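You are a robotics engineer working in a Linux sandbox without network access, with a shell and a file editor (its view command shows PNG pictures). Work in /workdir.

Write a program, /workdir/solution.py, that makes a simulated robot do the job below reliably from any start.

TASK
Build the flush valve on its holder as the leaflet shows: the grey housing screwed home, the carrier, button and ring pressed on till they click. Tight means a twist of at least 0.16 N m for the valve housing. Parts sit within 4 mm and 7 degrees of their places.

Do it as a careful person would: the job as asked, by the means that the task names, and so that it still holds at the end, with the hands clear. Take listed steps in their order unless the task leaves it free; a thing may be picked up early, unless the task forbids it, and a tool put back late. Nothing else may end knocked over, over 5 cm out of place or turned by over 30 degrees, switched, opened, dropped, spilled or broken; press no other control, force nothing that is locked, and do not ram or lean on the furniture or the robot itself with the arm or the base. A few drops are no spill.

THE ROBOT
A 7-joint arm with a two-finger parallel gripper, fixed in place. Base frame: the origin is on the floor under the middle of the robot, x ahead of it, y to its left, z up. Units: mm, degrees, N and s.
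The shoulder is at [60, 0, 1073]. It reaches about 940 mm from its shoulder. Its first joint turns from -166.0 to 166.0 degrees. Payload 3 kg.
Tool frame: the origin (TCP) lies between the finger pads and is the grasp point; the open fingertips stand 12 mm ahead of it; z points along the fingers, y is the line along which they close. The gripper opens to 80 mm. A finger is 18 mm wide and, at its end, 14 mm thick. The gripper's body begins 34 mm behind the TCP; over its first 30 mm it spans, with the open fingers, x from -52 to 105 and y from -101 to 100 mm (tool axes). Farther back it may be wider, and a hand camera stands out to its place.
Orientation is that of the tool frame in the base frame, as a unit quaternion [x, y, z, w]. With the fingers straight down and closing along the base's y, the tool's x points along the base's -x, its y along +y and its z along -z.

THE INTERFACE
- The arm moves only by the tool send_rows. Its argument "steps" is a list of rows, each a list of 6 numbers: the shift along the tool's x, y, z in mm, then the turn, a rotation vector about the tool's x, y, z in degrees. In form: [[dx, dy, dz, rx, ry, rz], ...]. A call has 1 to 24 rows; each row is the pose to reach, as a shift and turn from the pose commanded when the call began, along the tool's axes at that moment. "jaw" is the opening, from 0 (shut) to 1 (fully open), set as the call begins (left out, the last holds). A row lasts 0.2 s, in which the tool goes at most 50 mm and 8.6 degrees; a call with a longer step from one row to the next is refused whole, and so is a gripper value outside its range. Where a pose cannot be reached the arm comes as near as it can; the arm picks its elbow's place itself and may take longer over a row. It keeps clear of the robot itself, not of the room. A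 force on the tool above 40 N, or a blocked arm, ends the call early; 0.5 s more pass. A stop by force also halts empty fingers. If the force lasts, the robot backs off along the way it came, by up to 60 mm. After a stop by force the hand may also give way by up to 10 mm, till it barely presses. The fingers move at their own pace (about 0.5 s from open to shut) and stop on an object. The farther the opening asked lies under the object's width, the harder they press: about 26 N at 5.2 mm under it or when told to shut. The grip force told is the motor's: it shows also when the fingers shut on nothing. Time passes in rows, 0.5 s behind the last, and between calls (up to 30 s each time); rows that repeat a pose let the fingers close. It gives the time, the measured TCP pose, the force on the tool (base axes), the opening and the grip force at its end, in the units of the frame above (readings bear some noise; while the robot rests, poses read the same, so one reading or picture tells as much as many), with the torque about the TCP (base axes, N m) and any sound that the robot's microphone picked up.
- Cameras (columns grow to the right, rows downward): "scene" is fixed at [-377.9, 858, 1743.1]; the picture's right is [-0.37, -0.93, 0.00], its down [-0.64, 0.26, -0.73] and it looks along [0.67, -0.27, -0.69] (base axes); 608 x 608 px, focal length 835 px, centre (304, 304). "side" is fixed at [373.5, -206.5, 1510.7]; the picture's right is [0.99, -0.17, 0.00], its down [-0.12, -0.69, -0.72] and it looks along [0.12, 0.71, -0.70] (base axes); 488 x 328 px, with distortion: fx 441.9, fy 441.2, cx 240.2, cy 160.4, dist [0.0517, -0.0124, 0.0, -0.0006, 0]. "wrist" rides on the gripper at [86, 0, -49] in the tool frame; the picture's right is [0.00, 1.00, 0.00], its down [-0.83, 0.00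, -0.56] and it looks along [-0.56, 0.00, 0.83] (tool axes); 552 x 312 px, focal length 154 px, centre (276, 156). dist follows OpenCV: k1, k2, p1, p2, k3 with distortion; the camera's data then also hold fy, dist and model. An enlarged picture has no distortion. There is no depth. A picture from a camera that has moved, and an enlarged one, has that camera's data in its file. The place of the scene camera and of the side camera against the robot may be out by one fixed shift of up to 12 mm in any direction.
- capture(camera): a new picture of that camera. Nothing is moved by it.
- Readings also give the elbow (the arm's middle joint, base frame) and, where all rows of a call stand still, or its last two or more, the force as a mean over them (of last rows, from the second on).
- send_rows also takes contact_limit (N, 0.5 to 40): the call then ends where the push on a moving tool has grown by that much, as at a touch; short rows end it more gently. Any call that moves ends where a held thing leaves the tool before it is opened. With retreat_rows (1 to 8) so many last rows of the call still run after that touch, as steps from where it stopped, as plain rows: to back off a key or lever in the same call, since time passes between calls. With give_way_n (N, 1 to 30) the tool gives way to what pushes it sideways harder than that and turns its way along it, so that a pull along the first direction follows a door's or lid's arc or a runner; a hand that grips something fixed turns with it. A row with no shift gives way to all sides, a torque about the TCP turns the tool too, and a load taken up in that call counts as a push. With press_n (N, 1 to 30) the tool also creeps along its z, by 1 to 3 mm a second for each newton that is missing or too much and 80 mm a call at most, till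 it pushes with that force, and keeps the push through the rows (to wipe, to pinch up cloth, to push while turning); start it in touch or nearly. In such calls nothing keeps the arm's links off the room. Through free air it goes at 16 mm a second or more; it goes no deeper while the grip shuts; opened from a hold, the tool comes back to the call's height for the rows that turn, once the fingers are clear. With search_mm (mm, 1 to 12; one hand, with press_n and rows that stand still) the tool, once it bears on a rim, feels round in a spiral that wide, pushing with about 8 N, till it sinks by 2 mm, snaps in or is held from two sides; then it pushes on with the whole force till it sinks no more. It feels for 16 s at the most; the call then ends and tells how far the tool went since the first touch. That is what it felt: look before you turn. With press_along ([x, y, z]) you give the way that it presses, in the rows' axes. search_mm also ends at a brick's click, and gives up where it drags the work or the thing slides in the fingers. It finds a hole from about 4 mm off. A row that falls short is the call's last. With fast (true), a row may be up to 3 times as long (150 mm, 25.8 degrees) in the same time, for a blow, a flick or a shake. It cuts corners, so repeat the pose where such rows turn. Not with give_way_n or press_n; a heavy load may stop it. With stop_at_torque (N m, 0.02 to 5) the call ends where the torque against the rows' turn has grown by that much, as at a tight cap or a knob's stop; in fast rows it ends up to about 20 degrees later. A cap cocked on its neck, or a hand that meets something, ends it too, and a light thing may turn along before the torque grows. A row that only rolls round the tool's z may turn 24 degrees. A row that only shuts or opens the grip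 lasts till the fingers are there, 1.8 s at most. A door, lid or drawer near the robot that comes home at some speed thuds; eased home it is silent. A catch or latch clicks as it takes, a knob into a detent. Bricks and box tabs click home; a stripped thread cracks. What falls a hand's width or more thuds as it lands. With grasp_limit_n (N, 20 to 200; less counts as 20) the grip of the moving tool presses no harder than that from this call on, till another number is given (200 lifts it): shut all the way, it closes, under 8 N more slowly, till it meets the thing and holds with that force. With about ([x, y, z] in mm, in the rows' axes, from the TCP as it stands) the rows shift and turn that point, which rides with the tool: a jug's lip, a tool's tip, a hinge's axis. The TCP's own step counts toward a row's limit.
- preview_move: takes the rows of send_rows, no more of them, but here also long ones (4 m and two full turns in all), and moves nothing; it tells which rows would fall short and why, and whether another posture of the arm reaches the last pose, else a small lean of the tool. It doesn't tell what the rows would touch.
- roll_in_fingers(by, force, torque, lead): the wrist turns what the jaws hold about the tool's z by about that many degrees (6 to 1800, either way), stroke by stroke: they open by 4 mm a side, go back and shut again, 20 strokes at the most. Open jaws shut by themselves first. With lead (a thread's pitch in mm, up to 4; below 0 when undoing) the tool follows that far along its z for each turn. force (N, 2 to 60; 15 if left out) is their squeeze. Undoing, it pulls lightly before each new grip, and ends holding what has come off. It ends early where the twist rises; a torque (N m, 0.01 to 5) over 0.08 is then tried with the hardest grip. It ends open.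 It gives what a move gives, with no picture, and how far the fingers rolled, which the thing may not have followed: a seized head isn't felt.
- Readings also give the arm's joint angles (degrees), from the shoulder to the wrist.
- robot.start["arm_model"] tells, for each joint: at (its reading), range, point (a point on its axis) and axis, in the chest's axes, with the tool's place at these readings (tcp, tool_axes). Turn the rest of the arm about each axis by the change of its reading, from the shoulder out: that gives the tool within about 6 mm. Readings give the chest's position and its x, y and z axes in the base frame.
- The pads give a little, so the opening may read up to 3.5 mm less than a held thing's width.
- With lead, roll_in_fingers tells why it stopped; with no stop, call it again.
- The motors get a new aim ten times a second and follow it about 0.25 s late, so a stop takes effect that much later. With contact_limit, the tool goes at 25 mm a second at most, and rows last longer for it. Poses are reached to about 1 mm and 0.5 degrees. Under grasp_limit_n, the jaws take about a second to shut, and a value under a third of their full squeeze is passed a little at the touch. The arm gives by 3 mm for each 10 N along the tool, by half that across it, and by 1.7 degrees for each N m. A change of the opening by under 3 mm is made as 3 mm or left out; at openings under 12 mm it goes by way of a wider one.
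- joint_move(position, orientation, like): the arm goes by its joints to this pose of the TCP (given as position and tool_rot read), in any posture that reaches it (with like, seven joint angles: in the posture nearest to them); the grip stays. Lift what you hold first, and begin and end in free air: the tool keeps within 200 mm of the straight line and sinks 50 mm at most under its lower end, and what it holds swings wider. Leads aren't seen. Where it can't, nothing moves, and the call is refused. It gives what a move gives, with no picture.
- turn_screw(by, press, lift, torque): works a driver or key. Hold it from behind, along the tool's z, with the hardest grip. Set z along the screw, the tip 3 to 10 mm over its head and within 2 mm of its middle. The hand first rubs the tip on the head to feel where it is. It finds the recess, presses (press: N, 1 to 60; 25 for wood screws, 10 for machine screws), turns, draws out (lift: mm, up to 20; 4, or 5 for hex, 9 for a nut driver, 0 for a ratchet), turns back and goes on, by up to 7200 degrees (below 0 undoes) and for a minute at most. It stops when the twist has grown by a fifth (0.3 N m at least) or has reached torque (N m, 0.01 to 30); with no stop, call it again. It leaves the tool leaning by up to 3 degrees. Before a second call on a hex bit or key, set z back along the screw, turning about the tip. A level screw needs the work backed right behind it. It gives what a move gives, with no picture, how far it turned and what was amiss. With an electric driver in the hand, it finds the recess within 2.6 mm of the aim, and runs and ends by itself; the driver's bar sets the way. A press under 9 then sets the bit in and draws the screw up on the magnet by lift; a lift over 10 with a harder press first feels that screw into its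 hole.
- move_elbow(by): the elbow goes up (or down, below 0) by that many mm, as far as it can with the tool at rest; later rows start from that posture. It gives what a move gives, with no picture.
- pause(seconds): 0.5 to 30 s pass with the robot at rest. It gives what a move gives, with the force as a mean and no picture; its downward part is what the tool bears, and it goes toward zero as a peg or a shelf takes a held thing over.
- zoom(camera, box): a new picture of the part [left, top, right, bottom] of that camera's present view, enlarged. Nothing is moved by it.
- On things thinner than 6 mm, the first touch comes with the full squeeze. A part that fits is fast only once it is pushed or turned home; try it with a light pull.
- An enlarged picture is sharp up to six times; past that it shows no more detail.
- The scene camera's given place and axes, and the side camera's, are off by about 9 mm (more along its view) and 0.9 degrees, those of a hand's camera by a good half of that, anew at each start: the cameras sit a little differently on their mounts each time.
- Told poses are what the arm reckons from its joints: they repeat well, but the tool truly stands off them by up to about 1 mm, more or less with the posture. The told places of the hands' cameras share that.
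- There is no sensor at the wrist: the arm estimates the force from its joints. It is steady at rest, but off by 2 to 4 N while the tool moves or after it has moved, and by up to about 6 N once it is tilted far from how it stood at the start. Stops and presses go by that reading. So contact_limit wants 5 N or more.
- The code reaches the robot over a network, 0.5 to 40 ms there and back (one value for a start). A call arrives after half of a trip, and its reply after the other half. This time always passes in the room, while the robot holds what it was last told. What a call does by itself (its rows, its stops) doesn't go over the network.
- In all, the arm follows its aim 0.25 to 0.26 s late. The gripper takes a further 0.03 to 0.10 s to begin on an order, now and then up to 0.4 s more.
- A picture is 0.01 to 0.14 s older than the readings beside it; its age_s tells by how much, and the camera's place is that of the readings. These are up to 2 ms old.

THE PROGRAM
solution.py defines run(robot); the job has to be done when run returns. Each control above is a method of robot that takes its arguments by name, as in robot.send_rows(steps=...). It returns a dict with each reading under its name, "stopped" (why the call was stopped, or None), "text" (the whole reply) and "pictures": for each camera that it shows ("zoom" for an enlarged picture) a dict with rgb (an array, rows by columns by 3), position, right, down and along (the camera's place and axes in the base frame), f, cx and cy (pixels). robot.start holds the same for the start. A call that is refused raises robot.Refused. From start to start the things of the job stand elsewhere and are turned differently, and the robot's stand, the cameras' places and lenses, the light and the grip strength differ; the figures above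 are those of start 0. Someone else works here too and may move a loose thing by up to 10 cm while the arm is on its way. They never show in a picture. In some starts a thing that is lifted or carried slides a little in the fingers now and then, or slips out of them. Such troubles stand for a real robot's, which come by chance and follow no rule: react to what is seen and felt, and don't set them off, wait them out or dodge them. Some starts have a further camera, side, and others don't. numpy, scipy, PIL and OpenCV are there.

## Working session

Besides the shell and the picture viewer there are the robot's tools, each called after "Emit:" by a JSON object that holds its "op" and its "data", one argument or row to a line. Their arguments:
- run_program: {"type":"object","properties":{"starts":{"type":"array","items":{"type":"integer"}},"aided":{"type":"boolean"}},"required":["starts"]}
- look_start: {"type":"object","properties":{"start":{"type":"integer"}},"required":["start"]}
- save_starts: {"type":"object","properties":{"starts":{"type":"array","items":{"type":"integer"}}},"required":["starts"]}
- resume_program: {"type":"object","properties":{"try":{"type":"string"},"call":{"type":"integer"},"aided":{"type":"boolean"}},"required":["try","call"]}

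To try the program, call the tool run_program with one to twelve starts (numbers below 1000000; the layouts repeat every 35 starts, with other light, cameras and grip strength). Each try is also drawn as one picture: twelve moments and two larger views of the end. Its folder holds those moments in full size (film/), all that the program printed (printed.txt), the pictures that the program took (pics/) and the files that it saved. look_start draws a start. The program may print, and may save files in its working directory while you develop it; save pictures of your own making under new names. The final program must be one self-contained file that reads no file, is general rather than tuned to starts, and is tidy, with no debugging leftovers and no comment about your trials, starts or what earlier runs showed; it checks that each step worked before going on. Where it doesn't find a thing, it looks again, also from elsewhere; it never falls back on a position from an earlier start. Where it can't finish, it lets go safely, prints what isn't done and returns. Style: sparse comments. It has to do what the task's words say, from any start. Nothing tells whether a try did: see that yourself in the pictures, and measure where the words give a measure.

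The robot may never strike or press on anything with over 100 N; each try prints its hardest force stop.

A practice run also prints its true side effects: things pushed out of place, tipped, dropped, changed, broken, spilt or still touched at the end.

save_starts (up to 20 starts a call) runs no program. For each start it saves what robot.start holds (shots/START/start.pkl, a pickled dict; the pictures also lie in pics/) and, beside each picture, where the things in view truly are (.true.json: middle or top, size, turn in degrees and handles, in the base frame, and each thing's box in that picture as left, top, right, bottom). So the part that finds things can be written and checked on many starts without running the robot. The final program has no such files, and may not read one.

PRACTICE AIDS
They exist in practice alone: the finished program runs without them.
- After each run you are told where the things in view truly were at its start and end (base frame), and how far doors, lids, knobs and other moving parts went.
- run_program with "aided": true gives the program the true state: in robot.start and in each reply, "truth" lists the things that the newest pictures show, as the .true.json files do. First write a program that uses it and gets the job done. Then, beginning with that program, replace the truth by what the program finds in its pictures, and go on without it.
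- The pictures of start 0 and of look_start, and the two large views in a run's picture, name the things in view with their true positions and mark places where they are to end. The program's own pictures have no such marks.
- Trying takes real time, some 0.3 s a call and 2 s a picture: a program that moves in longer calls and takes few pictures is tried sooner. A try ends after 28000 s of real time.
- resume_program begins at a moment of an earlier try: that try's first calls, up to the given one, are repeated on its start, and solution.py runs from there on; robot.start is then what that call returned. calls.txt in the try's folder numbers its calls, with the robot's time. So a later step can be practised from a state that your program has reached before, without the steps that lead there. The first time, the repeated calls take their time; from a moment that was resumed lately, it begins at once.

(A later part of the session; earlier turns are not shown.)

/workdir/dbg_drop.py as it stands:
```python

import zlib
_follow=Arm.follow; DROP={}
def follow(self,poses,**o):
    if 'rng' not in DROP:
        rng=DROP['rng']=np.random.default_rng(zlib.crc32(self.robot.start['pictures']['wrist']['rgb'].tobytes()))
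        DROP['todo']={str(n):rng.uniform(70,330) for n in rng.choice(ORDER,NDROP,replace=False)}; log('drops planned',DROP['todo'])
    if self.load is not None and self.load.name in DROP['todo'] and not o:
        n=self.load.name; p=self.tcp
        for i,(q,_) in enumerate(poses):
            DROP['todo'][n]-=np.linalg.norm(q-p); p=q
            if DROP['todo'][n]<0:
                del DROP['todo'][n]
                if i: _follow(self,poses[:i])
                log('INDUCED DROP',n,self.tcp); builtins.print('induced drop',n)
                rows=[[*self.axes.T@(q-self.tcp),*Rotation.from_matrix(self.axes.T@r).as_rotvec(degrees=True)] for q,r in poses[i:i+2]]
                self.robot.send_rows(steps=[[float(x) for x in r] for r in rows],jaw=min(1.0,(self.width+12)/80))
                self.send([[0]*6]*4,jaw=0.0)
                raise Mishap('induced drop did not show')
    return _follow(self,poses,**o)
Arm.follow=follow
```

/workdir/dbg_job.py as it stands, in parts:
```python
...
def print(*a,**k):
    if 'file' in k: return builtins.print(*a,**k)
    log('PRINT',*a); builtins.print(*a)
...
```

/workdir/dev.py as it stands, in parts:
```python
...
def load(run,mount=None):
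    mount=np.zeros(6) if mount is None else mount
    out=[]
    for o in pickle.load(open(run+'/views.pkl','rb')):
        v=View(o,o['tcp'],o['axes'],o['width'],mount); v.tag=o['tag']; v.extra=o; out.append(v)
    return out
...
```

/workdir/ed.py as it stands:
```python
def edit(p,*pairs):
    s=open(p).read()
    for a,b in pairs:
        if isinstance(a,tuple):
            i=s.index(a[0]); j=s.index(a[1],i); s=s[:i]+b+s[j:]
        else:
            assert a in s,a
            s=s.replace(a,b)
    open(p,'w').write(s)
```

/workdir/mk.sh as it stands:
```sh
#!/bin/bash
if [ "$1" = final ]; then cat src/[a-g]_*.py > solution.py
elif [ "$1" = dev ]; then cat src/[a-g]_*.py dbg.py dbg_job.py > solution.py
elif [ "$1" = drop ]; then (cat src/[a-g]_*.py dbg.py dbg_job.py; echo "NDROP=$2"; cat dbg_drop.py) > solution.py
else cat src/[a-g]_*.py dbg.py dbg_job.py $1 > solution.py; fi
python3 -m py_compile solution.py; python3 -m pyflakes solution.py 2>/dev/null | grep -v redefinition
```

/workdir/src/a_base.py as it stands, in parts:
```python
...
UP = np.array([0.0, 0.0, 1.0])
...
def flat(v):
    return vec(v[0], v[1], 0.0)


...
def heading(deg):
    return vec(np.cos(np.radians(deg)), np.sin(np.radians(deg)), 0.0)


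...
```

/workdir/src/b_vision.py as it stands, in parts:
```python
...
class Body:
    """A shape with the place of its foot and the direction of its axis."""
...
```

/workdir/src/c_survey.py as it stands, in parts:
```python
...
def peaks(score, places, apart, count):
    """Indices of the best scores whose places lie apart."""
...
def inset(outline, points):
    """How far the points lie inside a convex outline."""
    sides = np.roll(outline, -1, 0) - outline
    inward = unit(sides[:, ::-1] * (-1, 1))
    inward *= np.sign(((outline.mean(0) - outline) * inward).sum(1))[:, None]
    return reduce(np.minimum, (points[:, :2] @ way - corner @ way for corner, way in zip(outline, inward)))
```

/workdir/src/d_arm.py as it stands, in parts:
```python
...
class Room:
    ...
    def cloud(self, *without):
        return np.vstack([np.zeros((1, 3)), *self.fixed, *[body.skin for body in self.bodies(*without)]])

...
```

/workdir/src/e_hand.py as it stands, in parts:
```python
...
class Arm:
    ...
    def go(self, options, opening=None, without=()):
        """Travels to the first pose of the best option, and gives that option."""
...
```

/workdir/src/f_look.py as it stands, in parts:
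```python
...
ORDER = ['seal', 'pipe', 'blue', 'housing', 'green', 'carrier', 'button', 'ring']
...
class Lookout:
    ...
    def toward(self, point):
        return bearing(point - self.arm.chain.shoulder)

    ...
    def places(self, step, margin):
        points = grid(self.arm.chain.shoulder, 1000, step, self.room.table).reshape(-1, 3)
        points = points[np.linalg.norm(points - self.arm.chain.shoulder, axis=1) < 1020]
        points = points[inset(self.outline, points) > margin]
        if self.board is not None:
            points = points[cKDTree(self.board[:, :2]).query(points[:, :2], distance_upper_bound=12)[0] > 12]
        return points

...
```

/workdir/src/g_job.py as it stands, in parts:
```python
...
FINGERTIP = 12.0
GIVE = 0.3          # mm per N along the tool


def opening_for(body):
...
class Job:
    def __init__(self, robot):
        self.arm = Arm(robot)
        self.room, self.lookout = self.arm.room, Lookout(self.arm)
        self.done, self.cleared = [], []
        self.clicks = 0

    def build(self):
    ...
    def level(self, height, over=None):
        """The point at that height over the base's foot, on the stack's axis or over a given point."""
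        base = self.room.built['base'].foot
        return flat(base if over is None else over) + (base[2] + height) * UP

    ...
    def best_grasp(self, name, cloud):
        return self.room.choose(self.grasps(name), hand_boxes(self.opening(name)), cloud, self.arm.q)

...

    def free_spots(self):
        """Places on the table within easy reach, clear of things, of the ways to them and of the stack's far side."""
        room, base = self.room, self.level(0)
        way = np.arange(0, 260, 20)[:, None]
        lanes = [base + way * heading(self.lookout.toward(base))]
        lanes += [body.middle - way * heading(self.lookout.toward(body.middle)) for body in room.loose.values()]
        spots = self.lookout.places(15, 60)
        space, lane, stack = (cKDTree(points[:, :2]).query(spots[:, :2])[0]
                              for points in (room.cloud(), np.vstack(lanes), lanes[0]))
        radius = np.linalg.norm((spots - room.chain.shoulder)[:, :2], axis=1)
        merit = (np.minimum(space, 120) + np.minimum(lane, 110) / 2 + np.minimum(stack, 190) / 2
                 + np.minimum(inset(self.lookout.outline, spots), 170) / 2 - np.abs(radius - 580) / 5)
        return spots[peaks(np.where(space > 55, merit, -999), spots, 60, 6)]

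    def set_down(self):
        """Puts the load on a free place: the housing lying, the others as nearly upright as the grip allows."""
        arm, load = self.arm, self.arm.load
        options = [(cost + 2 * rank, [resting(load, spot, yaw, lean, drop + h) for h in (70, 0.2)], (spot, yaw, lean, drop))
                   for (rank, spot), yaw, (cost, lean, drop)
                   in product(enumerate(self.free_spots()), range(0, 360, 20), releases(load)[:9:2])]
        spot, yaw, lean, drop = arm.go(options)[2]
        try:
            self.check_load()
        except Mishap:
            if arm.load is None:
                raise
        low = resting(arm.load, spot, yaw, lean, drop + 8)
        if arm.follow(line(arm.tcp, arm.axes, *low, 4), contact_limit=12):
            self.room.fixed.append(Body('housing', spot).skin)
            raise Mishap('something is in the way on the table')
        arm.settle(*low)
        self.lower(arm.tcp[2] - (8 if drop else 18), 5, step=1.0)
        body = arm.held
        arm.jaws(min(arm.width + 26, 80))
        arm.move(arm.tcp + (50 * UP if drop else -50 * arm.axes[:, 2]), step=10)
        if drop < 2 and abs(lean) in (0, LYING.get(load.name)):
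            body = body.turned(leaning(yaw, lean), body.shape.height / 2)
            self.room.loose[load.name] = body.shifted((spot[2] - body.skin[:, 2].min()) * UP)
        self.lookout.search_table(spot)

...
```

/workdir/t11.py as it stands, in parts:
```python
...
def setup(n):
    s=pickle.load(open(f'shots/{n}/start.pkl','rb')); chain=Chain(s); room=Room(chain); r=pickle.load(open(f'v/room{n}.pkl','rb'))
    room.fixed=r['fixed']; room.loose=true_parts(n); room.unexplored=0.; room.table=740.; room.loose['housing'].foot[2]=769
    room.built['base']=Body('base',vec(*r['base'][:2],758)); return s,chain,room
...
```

```bash
cd /workdir; ./mk.sh dev; cat dev.py | head -40; python3 -c "
import pickle;r=pickle.load(open('v/room0.pkl','rb'));print(r.keys())"; grep -ln "room{n}.pkl\|room%d" t*.py; ls shots; cat runs/043_start28/printed.txt | head -3
```

```text
import pickle, glob, json, sys
for _f in sorted(glob.glob('/workdir/src/[a-g]_*.py')): exec(compile(open(_f).read(),_f,'exec'))
from mont import mont
np.set_printoptions(precision=2,suppress=True,linewidth=160)
def draw(view, bodies, others=(), k=2):
    im=cv2.resize(view.rgb,None,fx=k,fy=k,interpolation=cv2.INTER_CUBIC)
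    for b in bodies:
        _,uv,_,_=view.outline(b,[o for o in list(others)+list(bodies) if o is not b])
        for u in uv: cv2.circle(im,(int((u[0]+.5)*k),int((u[1]+.5)*k)),1,(255,0,255),-1)
    return im
def hough(views,body,rs,zs):
    out=np.zeros((len(zs),len(rs))); _,w=body.circle(1,0,120); d=np.cross(w,body.axis)
    for v in views:
        gx=cv2.Sobel(v.log,-1,1,0)/8; gy=cv2.Sobel(v.log,-1,0,1)/8
        for i,z in enumerate(zs):
            uv=v.project(body.at(z)+rs[:,None,None]*d[None]); t=unit(np.roll(uv,-1,1)-np.roll(uv,1,1)+1e-9)
            out[i]+=np.sqrt(np.linalg.norm(lookup(gx,uv)*t[...,1:2]-lookup(gy,uv)*t[...,0:1],axis=-1)).mean(1)
    return out/len(views)
def hpeaks(h,rs,zs,n=10):
    from scipy.ndimage import maximum_filter
    m=(h==maximum_filter(h,size=(9,7))); idx=sorted(np.argwhere(m),key=lambda k:-h[tuple(k)])[:n]
    return [(round(float(rs[j]),1),round(float(zs[i]),1),round(float(h[i,j]),2)) for i,j in idx]
def load(run,mount=None):
    mount=np.zeros(6) if mount is None else mount
    out=[]
    for o in pickle.load(open(run+'/views.pkl','rb')):
        v=View(o,o['tcp'],o['axes'],o['width'],mount); v.tag=o['tag']; v.extra=o; out.append(v)
    return out
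NAMES={'valve seal':'seal','overflow pipe':'pipe','large float':'blue','small float':'green','valve housing':'housing','button carrier':'carrier','half flush button':'button','full flush ring':'ring'}
def true_parts(n):
    out={}
    for k,t in pickle.load(open('/workdir/truth20.pkl','rb'))[n%35].items():
        if k in NAMES:
            nm=NAMES[k]; c=vec(*t['centre'])
            out[nm]=Body(nm,c-50*heading(t['yaw']-90),heading(t['yaw']-90)) if nm=='housing' else Body(nm,[c[0],c[1],740])
    return out
def survey_run(n): return f'/workdir/runs/01{5 if n<10 else 6}_start{n}'
def surveys(n,mount=None):
    mount=np.zeros(6) if mount is None else mount
    o=pickle.load(open(survey_run(n)+'/views.pkl','rb')); out=[]
dict_keys(['base', 'fixed', 'board', 'outline'])
t10.py
t11.py
t5.py
t8.py
t9.py
0
1
10
11
12
13
14
15
16
17
18
19
2
3
4
5
6
7
8
9
seal: no good grip was found
seal: no good grip was found
seal: no good grip was found
```

Emit:
{"op": "save_starts", "data": {
  "starts": [20,21,22,23,24,25,26,27,28,29,30]
}}

```text
shots/20: start.pkl, pics/000_scene.true.json, pics/000_wrist.true.json, pics/000_side.true.json
shots/21: start.pkl, pics/000_scene.true.json, pics/000_wrist.true.json, pics/000_side.true.json
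shots/22: start.pkl, pics/000_scene.true.json, pics/000_wrist.true.json, pics/000_side.true.json
shots/23: start.pkl, pics/000_scene.true.json, pics/000_wrist.true.json, pics/000_side.true.json
shots/24: start.pkl, pics/000_scene.true.json, pics/000_wrist.true.json, pics/000_side.true.json
shots/25: start.pkl, pics/000_scene.true.json, pics/000_wrist.true.json, pics/000_side.true.json
shots/26: start.pkl, pics/000_scene.true.json, pics/000_wrist.true.json, pics/000_side.true.json
shots/27: start.pkl, pics/000_scene.true.json, pics/000_wrist.true.json, pics/000_side.true.json
shots/28: start.pkl, pics/000_scene.true.json, pics/000_wrist.true.json, pics/000_side.true.json
shots/29: start.pkl, pics/000_scene.true.json, pics/000_wrist.true.json, pics/000_side.true.json
shots/30: start.pkl, pics/000_scene.true.json, pics/000_wrist.true.json, pics/000_side.true.json
```

```bash
cd /workdir; cat > t25.py <<'E'
from t11 import *
from multiprocessing import Pool
def mkjob(n):
    s,chain,room0=setup(n); r=pickle.load(open(f'v/room{n}.pkl','rb'))
    class R: start=dict(s,stopped=None); Refused=Exception
    job=Job(R); job.room.__dict__.update({k:v for k,v in room0.__dict__.items() if k!='chain'})
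    job.lookout.outline,job.lookout.board=r['outline'],r['board']; return job
def one(n):
    job=mkjob(n); room=job.room; out=[]
    for name in ('seal','pipe','button'):
        b0=room.loose.pop(name); job.arm.load=b0
        for spot in job.free_spots():
            room.loose[name]=Body(name,spot); g=job.best_grasp(name,room.cloud(name)); del room.loose[name]
            out.append((name[0],round(np.linalg.norm(flat(spot-room.chain.shoulder))),bool(g and g[0][3])))
        room.loose[name]=b0
    return out
if __name__=='__main__':
    job=mkjob(0); room=job.room; room.fixed=[]; room.built={}
    for name in ORDER:
        res=''
        for r in range(700,840,10):
            spot=flat(room.chain.shoulder)+r*heading(50)+740*UP
            room.loose={name:Body(name,spot) if name!='housing' else Body(name,spot+29*UP-50*heading(50),heading(50))}
            g=job.best_grasp(name,room.cloud(name)); res+='D' if g and g[0][3] else 'i' if g else '-'
        print(name,res)
    for n,o in enumerate(Pool(2).map(one,range(20))): print(n,' '.join(f"{a}{r}{'' if d else '!'}" for a,r,d in o))
E
time python3 t25.py
```

```text
seal DDDDDDDDDDiiii
pipe DDDDDDDDDDDiii
blue DDDDDDDDDDDiii
housing DDDDDDDDDiiiii
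green DDDDDDDDDDDiii
carrier DDDDDDDDDDDiii
button DDDDDDDDDDiiii
ring DDDDDDDDDDiiii
0 s602 s673 s701 s787 s802! s739 p602 p673 p701 p787 p802 p739 b602 b673 b701 b787 b802! b739
1 s704 s723 s748 s756 s780 s780 p727 p723 p759 p756 p780 p789 b727 b723 b759 b756 b780 b789
2 s619 s647 s678 s704 s585 s718 p619 p647 p678 p704 p585 p718 b584 b605 b644 b651 b681 b686
3 s785 s789 s818! s821! s832! s723 p785 p789 p818! p821! p832! p723 b785 b789 b818! b821! b832! b723
4 s581 s577 s577 s594 s633 s637 p581 p577 p577 p594 p633 p637 b581 b577 b577 b594 b633 b637
5 s694 s709 s714 s715 s739 s754 p694 p709 p719 p714 p715 p754 b694 b709 b714 b715 b739 b754
6 s592 s618 s650 s651 s675 s588 p592 p618 p650 p651 p675 p588 b592 b618 b650 b651 b675 b588
7 s578 s639 s572 s697 s633 s755 p578 p639 p572 p697 p633 p755 b578 b639 b572 b697 b633 b755
8 s581 s581 s577 s577 s633 s523 p577 p581 p639 p523 p694 p524 b577 b581 b639 b523 b694 b524
9 s581 s578 s604 s617 s614 s639 p581 p578 p604 p617 p614 p639 b581 b578 b604 b617 b614 b639
10 s652 s675 s614 s695 s591 s734 p675 p614 p741 p734 p687 p755 b631 b645 b664 b675 b689 b691
11 s639 s674 s701 s713 s736 s612 p713 p719 p736 p751 p755 p756 b713 b719 b736 b751 b755 b756
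12 s738 s748 s771 s783 s784 s794 p738 p748 p771 p783 p784 p794 b738 b748 b771 b783 b784 b794
13 s651 s686 s596 s738 s761 s650 p651 p686 p596 p738 p741 p761 b651 b686 b596 b738 b761 b650
14 s639 s647 s662 s674 s701 s709 p647 p662 p687 p709 p724 p727 b647 b662 b687 b709 b724 b727
15 s748 s774 s810! s810! s783 s694 p748 p810! p783 p694 p694 p876! b748 b810! b783 b694 b694 b876!
16 s577 s637 s694 s632 s727 s752 p673 p632 p722 p731 p727 p602 b673 b632 b722 b731 b727 b602
17 s612 s674 s621 s695 s556 s723 p612 p674 p621 p695 p556 p723 b612 b581 b674 b621 b695 b556
18 s647 s660 s588 s707 s599 s749 p647 p660 p588 p707 p599 p749 b647 b660 b588 b707 b599 b749
19 s603 s633 s653 s667 s677 s694 p603 p633 p667 p694 p695 p704 b603 b633 b667 b694 b704 b579
real	1m11.073s
user	1m50.735s
sys	0m0.256s
```

```bash
cd /workdir; python3 - <<'E'
from ed import edit
edit('src/g_job.py',
(('    def free_spots(self):','    def set_down(self):'),'''    def free_spots(self):
        """Places on the table within plumb reach, clear of things, of the ways to them and of the stack's far side.

        Places where the load has stood already count for less."""
        room, base = self.room, self.level(0)
        way = np.arange(0, 260, 20)[:, None]
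        lanes = [base + way * heading(self.lookout.toward(base))]
        lanes += [body.middle - way * heading(self.lookout.toward(body.middle)) for body in room.loose.values()]
        spots = self.lookout.places(15, 60)
        space, lane, stack, fresh = (cKDTree(np.vstack(points)[:, :2]).query(spots[:, :2])[0]
                                     for points in (room.cloud(), lanes, lanes[0], self.stood[self.arm.load.name]))
        radius = np.linalg.norm((spots - room.chain.shoulder)[:, :2], axis=1)
        merit = (np.minimum(space, 120) + np.minimum(lane, 110) / 2 + np.minimum(stack, 190) / 2 + np.minimum(fresh, 90)
                 + np.minimum(inset(self.lookout.outline, spots), 170) / 2 - np.abs(radius - 580) / 5)
        usable = (space > 55) & (radius < PLUMB_REACH)
        return spots[usable][peaks(merit[usable], spots[usable], 60, 6)]

'''),
("GIVE = 0.3          # mm per N along the tool\n","GIVE = 0.3          # mm per N along the tool\nPLUMB_REACH = 750   # from the first joint's axis, with the fingers straight down\n"),
("        self.done, self.cleared = [], []\n","        self.done, self.cleared = [], []\n        self.stood = {name: [np.zeros(3)] for name in ORDER}\n"),
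("        spot, yaw, lean, drop = arm.go(options)[2]\n","        spot, yaw, lean, drop = arm.go(options)[2]\n        self.stood[load.name].append(spot)\n"))
E
./mk.sh dev; sed -i "s/out.append((name\[0\],round(np.linalg.norm(flat(spot-room.chain.shoulder))),/out.append((name[0],'%d,%d,%d'%(np.linalg.norm(flat(spot-room.chain.shoulder)),np.linalg.norm((room.cloud()-spot)[:,:2],axis=1).min(),inset(job.lookout.outline,spot[None])[0]),/; s/('seal','pipe','button')/('seal','button')/" t25.py; time python3 t25.py | tail -20
```

```text
0 s601,116,167 s673,107,241 s701,123,135 s739,105,305 s539,124,104 s740,126,125 b601,116,167 b673,107,241 b701,123,135 b739,105,305 b539,140,104 b740,126,125
1 s703,128,164 s723,127,167 s748,181,174 s661,126,114 s738,194,144 s637,126,100 b727,119,174 b723,127,167 b741,163,152 b661,126,114 b738,194,144 b608,120,84
2 s619,120,176 s647,183,167 s678,121,239 s703,183,208 s585,167,119 s717,120,296 b583,129,176 b605,192,167 b643,158,224 b651,255,179 b681,121,283 b686,224,236
3 s737,125,132 s741,128,131 s670,123,80 s738,186,98 s675,115,80 s741,190,98 b737,125,132 b741,128,131 b670,123,80 b738,186,98 b675,115,80 b741,190,98
4 s580,171,198 s576,136,220 s577,200,167 s593,116,251 s632,232,192 s637,194,273 b580,171,198 b576,136,220 b577,200,167 b593,116,251 b632,232,192 b637,194,273
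5 s693,122,235 s709,123,175 s714,118,220 s715,123,167 s738,119,294 s734,169,160 b693,122,235 b709,123,175 b714,118,220 b715,123,167 b738,119,294 b734,169,160
6 s591,130,177 s618,192,177 s650,255,177 s650,124,241 s675,177,241 s588,221,124 b591,130,177 b618,192,177 b650,255,177 b650,124,241 b675,177,241 b588,221,124
7 s577,127,169 s638,125,183 s571,188,133 s697,120,198 s633,187,123 s689,174,138 b577,127,169 b638,125,183 b571,188,133 b697,120,198 b633,187,123 b689,174,138
8 s580,252,239 s581,120,281 s577,314,198 s576,186,260 s632,290,199 s523,285,175 b577,128,198 b580,189,145 b639,130,167 b523,121,175 b694,125,169 b523,176,144
9 s581,121,209 s577,140,170 s604,169,165 s617,185,225 s613,118,256 s638,201,220 b581,121,209 b577,140,170 b604,169,165 b617,185,225 b613,118,256 b638,201,220
10 s651,122,166 s675,123,170 s613,123,134 s695,161,166 s591,127,113 s733,118,172 b631,133,172 b644,119,215 b664,122,258 b675,199,170 b688,127,302 b690,176,234
11 s639,135,170 s674,196,170 s700,138,223 s712,247,170 s735,193,223 s612,152,117 b712,129,170 b719,123,245 b735,136,223 b746,112,250 b738,109,172 b740,183,149
12 s737,127,170 s748,122,172 s738,179,137 s682,130,106 s694,123,108 s748,182,129 b737,127,170 b748,122,172 b738,179,137 b682,130,106 b694,123,108 b748,182,129
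13 s651,130,169 s686,131,201 s595,120,114 s737,120,224 s650,174,115 s736,191,149 b651,130,169 b686,131,201 b595,120,114 b737,120,224 b650,174,115 b736,191,149
14 s639,132,168 s647,124,189 s661,143,168 s674,179,168 s700,124,221 s708,136,237 b647,124,189 b661,143,168 b686,121,168 b708,136,237 b723,203,174 b726,130,232
15 s748,124,166 s741,130,144 s694,124,134 s694,175,102 s748,199,123 s639,135,70 b748,124,166 b694,124,134 b694,175,102 b748,199,123 b639,135,70 b726,259,70
16 s577,119,185 s637,128,249 s694,127,302 s632,122,143 s726,143,164 s687,105,302 b673,116,281 b632,122,143 b721,121,334 b730,125,334 b726,143,164 b601,92,206
17 s612,123,173 s674,126,170 s620,184,141 s695,119,167 s555,116,141 s723,120,306 b612,123,173 b581,108,245 b674,126,170 b620,184,141 b695,119,167 b555,116,141
18 s646,121,178 s660,181,163 s587,118,133 s706,148,203 s599,168,118 s749,119,239 b646,121,178 b660,181,163 b587,118,133 b706,148,203 b599,168,118 b749,119,239
19 s603,121,170 s632,127,208 s653,117,175 s666,125,241 s676,121,228 s694,184,177 b603,121,170 b632,127,208 b666,125,241 b694,184,177 b704,118,274 b578,140,116
real	0m55.748s
user	1m18.894s
sys	0m0.221s
```

Emit:
{"op": "run_program", "data": {
  "starts": [28,27,63,62,178,190,187,176],
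  "aided": true
}}

```text
start 28: the program ran to its end; ended at 1061 s after 889 calls; force stops 0; side effects: none; picture: runs/045_start28/film.png
truly, at the start (base frame, mm): valve seal middle [238.0, 797.0, 744.0], turned -174.0 degrees; overflow pipe middle [514.0, 737.0, 815.0], turned 80.0 degrees; large float middle [308.0, 610.0, 760.0], turned 116.0 degrees; small float middle [532.0, 317.0, 753.0], turned 93.0 degrees; valve housing middle [790.0, 364.0, 769.0], turned -38.0 degrees; button carrier middle [304.0, 755.0, 757.0], turned -51.0 degrees; half flush button middle [402.0, 483.0, 749.0], turned -157.0 degrees; full flush ring middle [598.0, 486.0, 746.0], turned 36.0 degrees
truly, at the end (base frame, mm): valve seal middle [439.0, 580.0, 786.0], turned -121.0 degrees; overflow pipe middle [439.0, 580.0, 865.0], turned 25.0 degrees; large float middle [438.0, 581.0, 814.0], turned 107.0 degrees; small float middle [439.0, 580.0, 883.0], turned 134.0 degrees; valve housing middle [438.0, 580.0, 820.0], turned -127.0 degrees; button carrier middle [439.0, 580.0, 941.0], turned -31.0 degrees; half flush button middle [439.0, 580.0, 956.0], turned -137.0 degrees; full flush ring middle [439.0, 580.0, 954.0], turned 54.0 degrees
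The flush valve is built.

start 27: the program ran to its end; ended at 1043 s after 890 calls; force stops 0; side effects: none; picture: runs/045_start27/film.png
truly, at the start (base frame, mm): valve seal middle [528.0, 588.0, 744.0], turned 46.0 degrees; overflow pipe middle [183.0, 793.0, 815.0], turned -115.0 degrees; large float middle [288.0, 466.0, 760.0], turned 119.0 degrees; small float middle [470.0, 640.0, 753.0], turned 109.0 degrees; valve housing middle [500.0, 415.0, 769.0], turned 109.0 degrees; button carrier middle [293.0, 804.0, 757.0], turned 5.0 degrees; half flush button middle [289.0, 640.0, 749.0], turned -8.0 degrees; full flush ring middle [646.0, 282.0, 746.0], turned -7.0 degrees
truly, at the end (base frame, mm): valve seal middle [403.0, 545.0, 786.0], turned 26.0 degrees; overflow pipe middle [403.0, 544.0, 865.0], turned 167.0 degrees; large float middle [403.0, 545.0, 814.0], turned 140.0 degrees; small float middle [403.0, 545.0, 883.0], turned 130.0 degrees; valve housing middle [403.0, 544.0, 820.0], turned 74.0 degrees; button carrier middle [403.0, 544.0, 941.0], turned 25.0 degrees; half flush button middle [403.0, 544.0, 956.0], turned -3.0 degrees; full flush ring middle [403.0, 544.0, 954.0], turned 43.0 degrees
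large float: the large float is not where it was
The flush valve is built.

start 63: the program ran to its end; ended at 1071 s after 889 calls; force stops 0; side effects: none; picture: runs/045_start63/film.png
truly, at the start (base frame, mm): valve seal middle [238.0, 797.0, 744.0], turned -174.0 degrees; overflow pipe middle [514.0, 737.0, 815.0], turned 80.0 degrees; large float middle [308.0, 610.0, 760.0], turned 116.0 degrees; small float middle [532.0, 317.0, 753.0], turned 93.0 degrees; valve housing middle [790.0, 364.0, 769.0], turned -38.0 degrees; button carrier middle [304.0, 755.0, 757.0], turned -51.0 degrees; half flush button middle [402.0, 483.0, 749.0], turned -157.0 degrees; full flush ring middle [598.0, 486.0, 746.0], turned 36.0 degrees
truly, at the end (base frame, mm): valve seal middle [439.0, 580.0, 786.0], turned -123.0 degrees; overflow pipe middle [439.0, 580.0, 865.0], turned 27.0 degrees; large float middle [438.0, 580.0, 814.0], turned 87.0 degrees; small float middle [439.0, 580.0, 883.0], turned 178.0 degrees; valve housing middle [438.0, 580.0, 820.0], turned -123.0 degrees; button carrier middle [439.0, 580.0, 941.0], turned -74.0 degrees; half flush button middle [439.0, 580.0, 956.0], turned -120.0 degrees; full flush ring middle [439.0, 580.0, 954.0], turned 39.0 degrees
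The flush valve is built.

start 62: the program ran to its end; ended at 1032 s after 856 calls; force stops 0; side effects: none; picture: runs/045_start62/film.png
truly, at the start (base frame, mm): valve seal middle [528.0, 588.0, 744.0], turned 46.0 degrees; overflow pipe middle [183.0, 793.0, 815.0], turned -115.0 degrees; large float middle [288.0, 466.0, 760.0], turned 119.0 degrees; small float middle [470.0, 640.0, 753.0], turned 109.0 degrees; valve housing middle [500.0, 415.0, 769.0], turned 109.0 degrees; button carrier middle [293.0, 804.0, 757.0], turned 5.0 degrees; half flush button middle [289.0, 640.0, 749.0], turned -8.0 degrees; full flush ring middle [646.0, 282.0, 746.0], turned -7.0 degrees
truly, at the end (base frame, mm): valve seal middle [403.0, 545.0, 786.0], turned 24.0 degrees; overflow pipe middle [403.0, 545.0, 865.0], turned -90.0 degrees; large float middle [402.0, 545.0, 814.0], turned 101.0 degrees; small float middle [403.0, 545.0, 883.0], turned -14.0 degrees; valve housing middle [403.0, 544.0, 820.0], turned 89.0 degrees; button carrier middle [403.0, 545.0, 941.0], turned -44.0 degrees; half flush button middle [403.0, 545.0, 956.0], turned -17.0 degrees; full flush ring middle [403.0, 545.0, 954.0], turned 12.0 degrees
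small float: the small float slipped out of the fingers
The flush valve is built.

start 178: the program ran to its end; ended at 1219 s after 1020 calls; force stops 0; side effects: none; picture: runs/045_start178/film.png
truly, at the start (base frame, mm): valve seal middle [684.0, 438.0, 744.0], turned -110.0 degrees; overflow pipe middle [479.0, 593.0, 815.0], turned -39.0 degrees; large float middle [419.0, 662.0, 760.0], turned -134.0 degrees; small float middle [607.0, 275.0, 753.0], turned -88.0 degrees; valve housing middle [444.0, 476.0, 769.0], turned -179.0 degrees; button carrier middle [491.0, 699.0, 757.0], turned -48.0 degrees; half flush button middle [667.0, 584.0, 749.0], turned -150.0 degrees; full flush ring middle [706.0, 336.0, 746.0], turned -155.0 degrees
truly, at the end (base frame, mm): valve seal middle [580.0, 510.0, 786.0], turned -101.0 degrees; overflow pipe middle [580.0, 509.0, 865.0], turned -32.0 degrees; large float middle [580.0, 509.0, 814.0], turned -132.0 degrees; small float middle [580.0, 509.0, 883.0], turned -71.0 degrees; valve housing middle [580.0, 509.0, 820.0], turned 75.0 degrees; button carrier middle [580.0, 509.0, 941.0], turned -61.0 degrees; half flush button middle [580.0, 509.0, 956.0], turned 32.0 degrees; full flush ring middle [580.0, 509.0, 954.0], turned -137.0 degrees
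button: the button slipped out of the fingers
The flush valve is built.

start 190: the program ran to its end; ended at 1179 s after 965 calls; force stops 0; side effects: none; picture: runs/045_start190/film.png
truly, at the start (base frame, mm): valve seal middle [236.0, 759.0, 744.0], turned 133.0 degrees; overflow pipe middle [303.0, 599.0, 815.0], turned -112.0 degrees; large float middle [368.0, 712.0, 760.0], turned 153.0 degrees; small float middle [591.0, 283.0, 753.0], turned 72.0 degrees; valve housing middle [688.0, 473.0, 769.0], turned -40.0 degrees; button carrier middle [385.0, 449.0, 757.0], turned 130.0 degrees; half flush button middle [597.0, 395.0, 749.0], turned 24.0 degrees; full flush ring middle [791.0, 334.0, 746.0], turned -72.0 degrees
truly, at the end (base frame, mm): valve seal middle [510.0, 510.0, 786.0], turned 56.0 degrees; overflow pipe middle [509.0, 509.0, 865.0], turned -135.0 degrees; large float middle [509.0, 509.0, 814.0], turned -99.0 degrees; small float middle [509.0, 509.0, 883.0], turned 105.0 degrees; valve housing middle [509.0, 509.0, 820.0], turned -128.0 degrees; button carrier middle [509.0, 509.0, 941.0], turned 105.0 degrees; half flush button middle [509.0, 509.0, 956.0], turned 18.0 degrees; full flush ring middle [509.0, 509.0, 954.0], turned -103.0 degrees
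ring: it is not where it was
large float: the large float slipped out of the fingers
The flush valve is built.

start 187: the program ran to its end; ended at 1928 s after 1571 calls; force stops 0; side effects: none; picture: runs/045_start187/film.png
truly, at the start (base frame, mm): valve seal middle [421.0, 655.0, 744.0], turned 140.0 degrees; overflow pipe middle [544.0, 646.0, 815.0], turned -143.0 degrees; large float middle [447.0, 397.0, 760.0], turned -97.0 degrees; small float middle [620.0, 551.0, 753.0], turned -66.0 degrees; valve housing middle [766.0, 478.0, 769.0], turned 149.0 degrees; button carrier middle [326.0, 601.0, 757.0], turned -167.0 degrees; half flush button middle [511.0, 310.0, 749.0], turned -1.0 degrees; full flush ring middle [646.0, 289.0, 746.0], turned -59.0 degrees
truly, at the end (base frame, mm): 
seal: the seal slipped out of the fingers
overflow pipe: the seal cannot be made out on the holder
overflow pipe: the seal cannot be made out on the holder
overflow pipe: the seal cannot be made out on the holder
overflow pipe: the seal cannot be made out on the holder
overflow pipe: the overflow pipe slipped out of the fingers
ring: the carrier cannot be made out on the holder
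ring: the carrier cannot be made out on the holder
ring: the ring slipped out of the fingers
ring: the carrier cannot be made out on the holder
ring: the ring slipped out of the fingers
ring: the carrier cannot be made out on the holder
ring: the carrier cannot be made out on the holder
ring: the carrier cannot be made out on the holder
ring: the ring slipped out of the fingers
the ring could not be fitted. Not done: ring

start 176: the program ran to its end; ended at 942 s after 798 calls; force stops 0; side effects: none; picture: runs/045_start176/film.png
truly, at the start (base frame, mm): valve seal middle [286.0, 553.0, 744.0], turned 153.0 degrees; overflow pipe middle [448.0, 415.0, 815.0], turned -112.0 degrees; large float middle [442.0, 669.0, 760.0], turned 175.0 degrees; small float middle [695.0, 437.0, 753.0], turned 128.0 degrees; valve housing middle [548.0, 602.0, 769.0], turned 34.0 degrees; button carrier middle [393.0, 531.0, 757.0], turned 16.0 degrees; half flush button middle [481.0, 311.0, 749.0], turned 88.0 degrees; full flush ring middle [686.0, 336.0, 746.0], turned 126.0 degrees
truly, at the end (base frame, mm): valve seal middle [510.0, 509.0, 786.0], turned 146.0 degrees; overflow pipe middle [509.0, 509.0, 865.0], turned -53.0 degrees; large float middle [509.0, 509.0, 814.0], turned 180.0 degrees; small float middle [510.0, 510.0, 883.0], turned 108.0 degrees; valve housing middle [509.0, 509.0, 820.0], turned -160.0 degrees; button carrier middle [509.0, 509.0, 941.0], turned 3.0 degrees; half flush button middle [509.0, 509.0, 956.0], turned 66.0 degrees; full flush ring middle [509.0, 509.0, 954.0], turned 158.0 degrees
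The flush valve is built.
```

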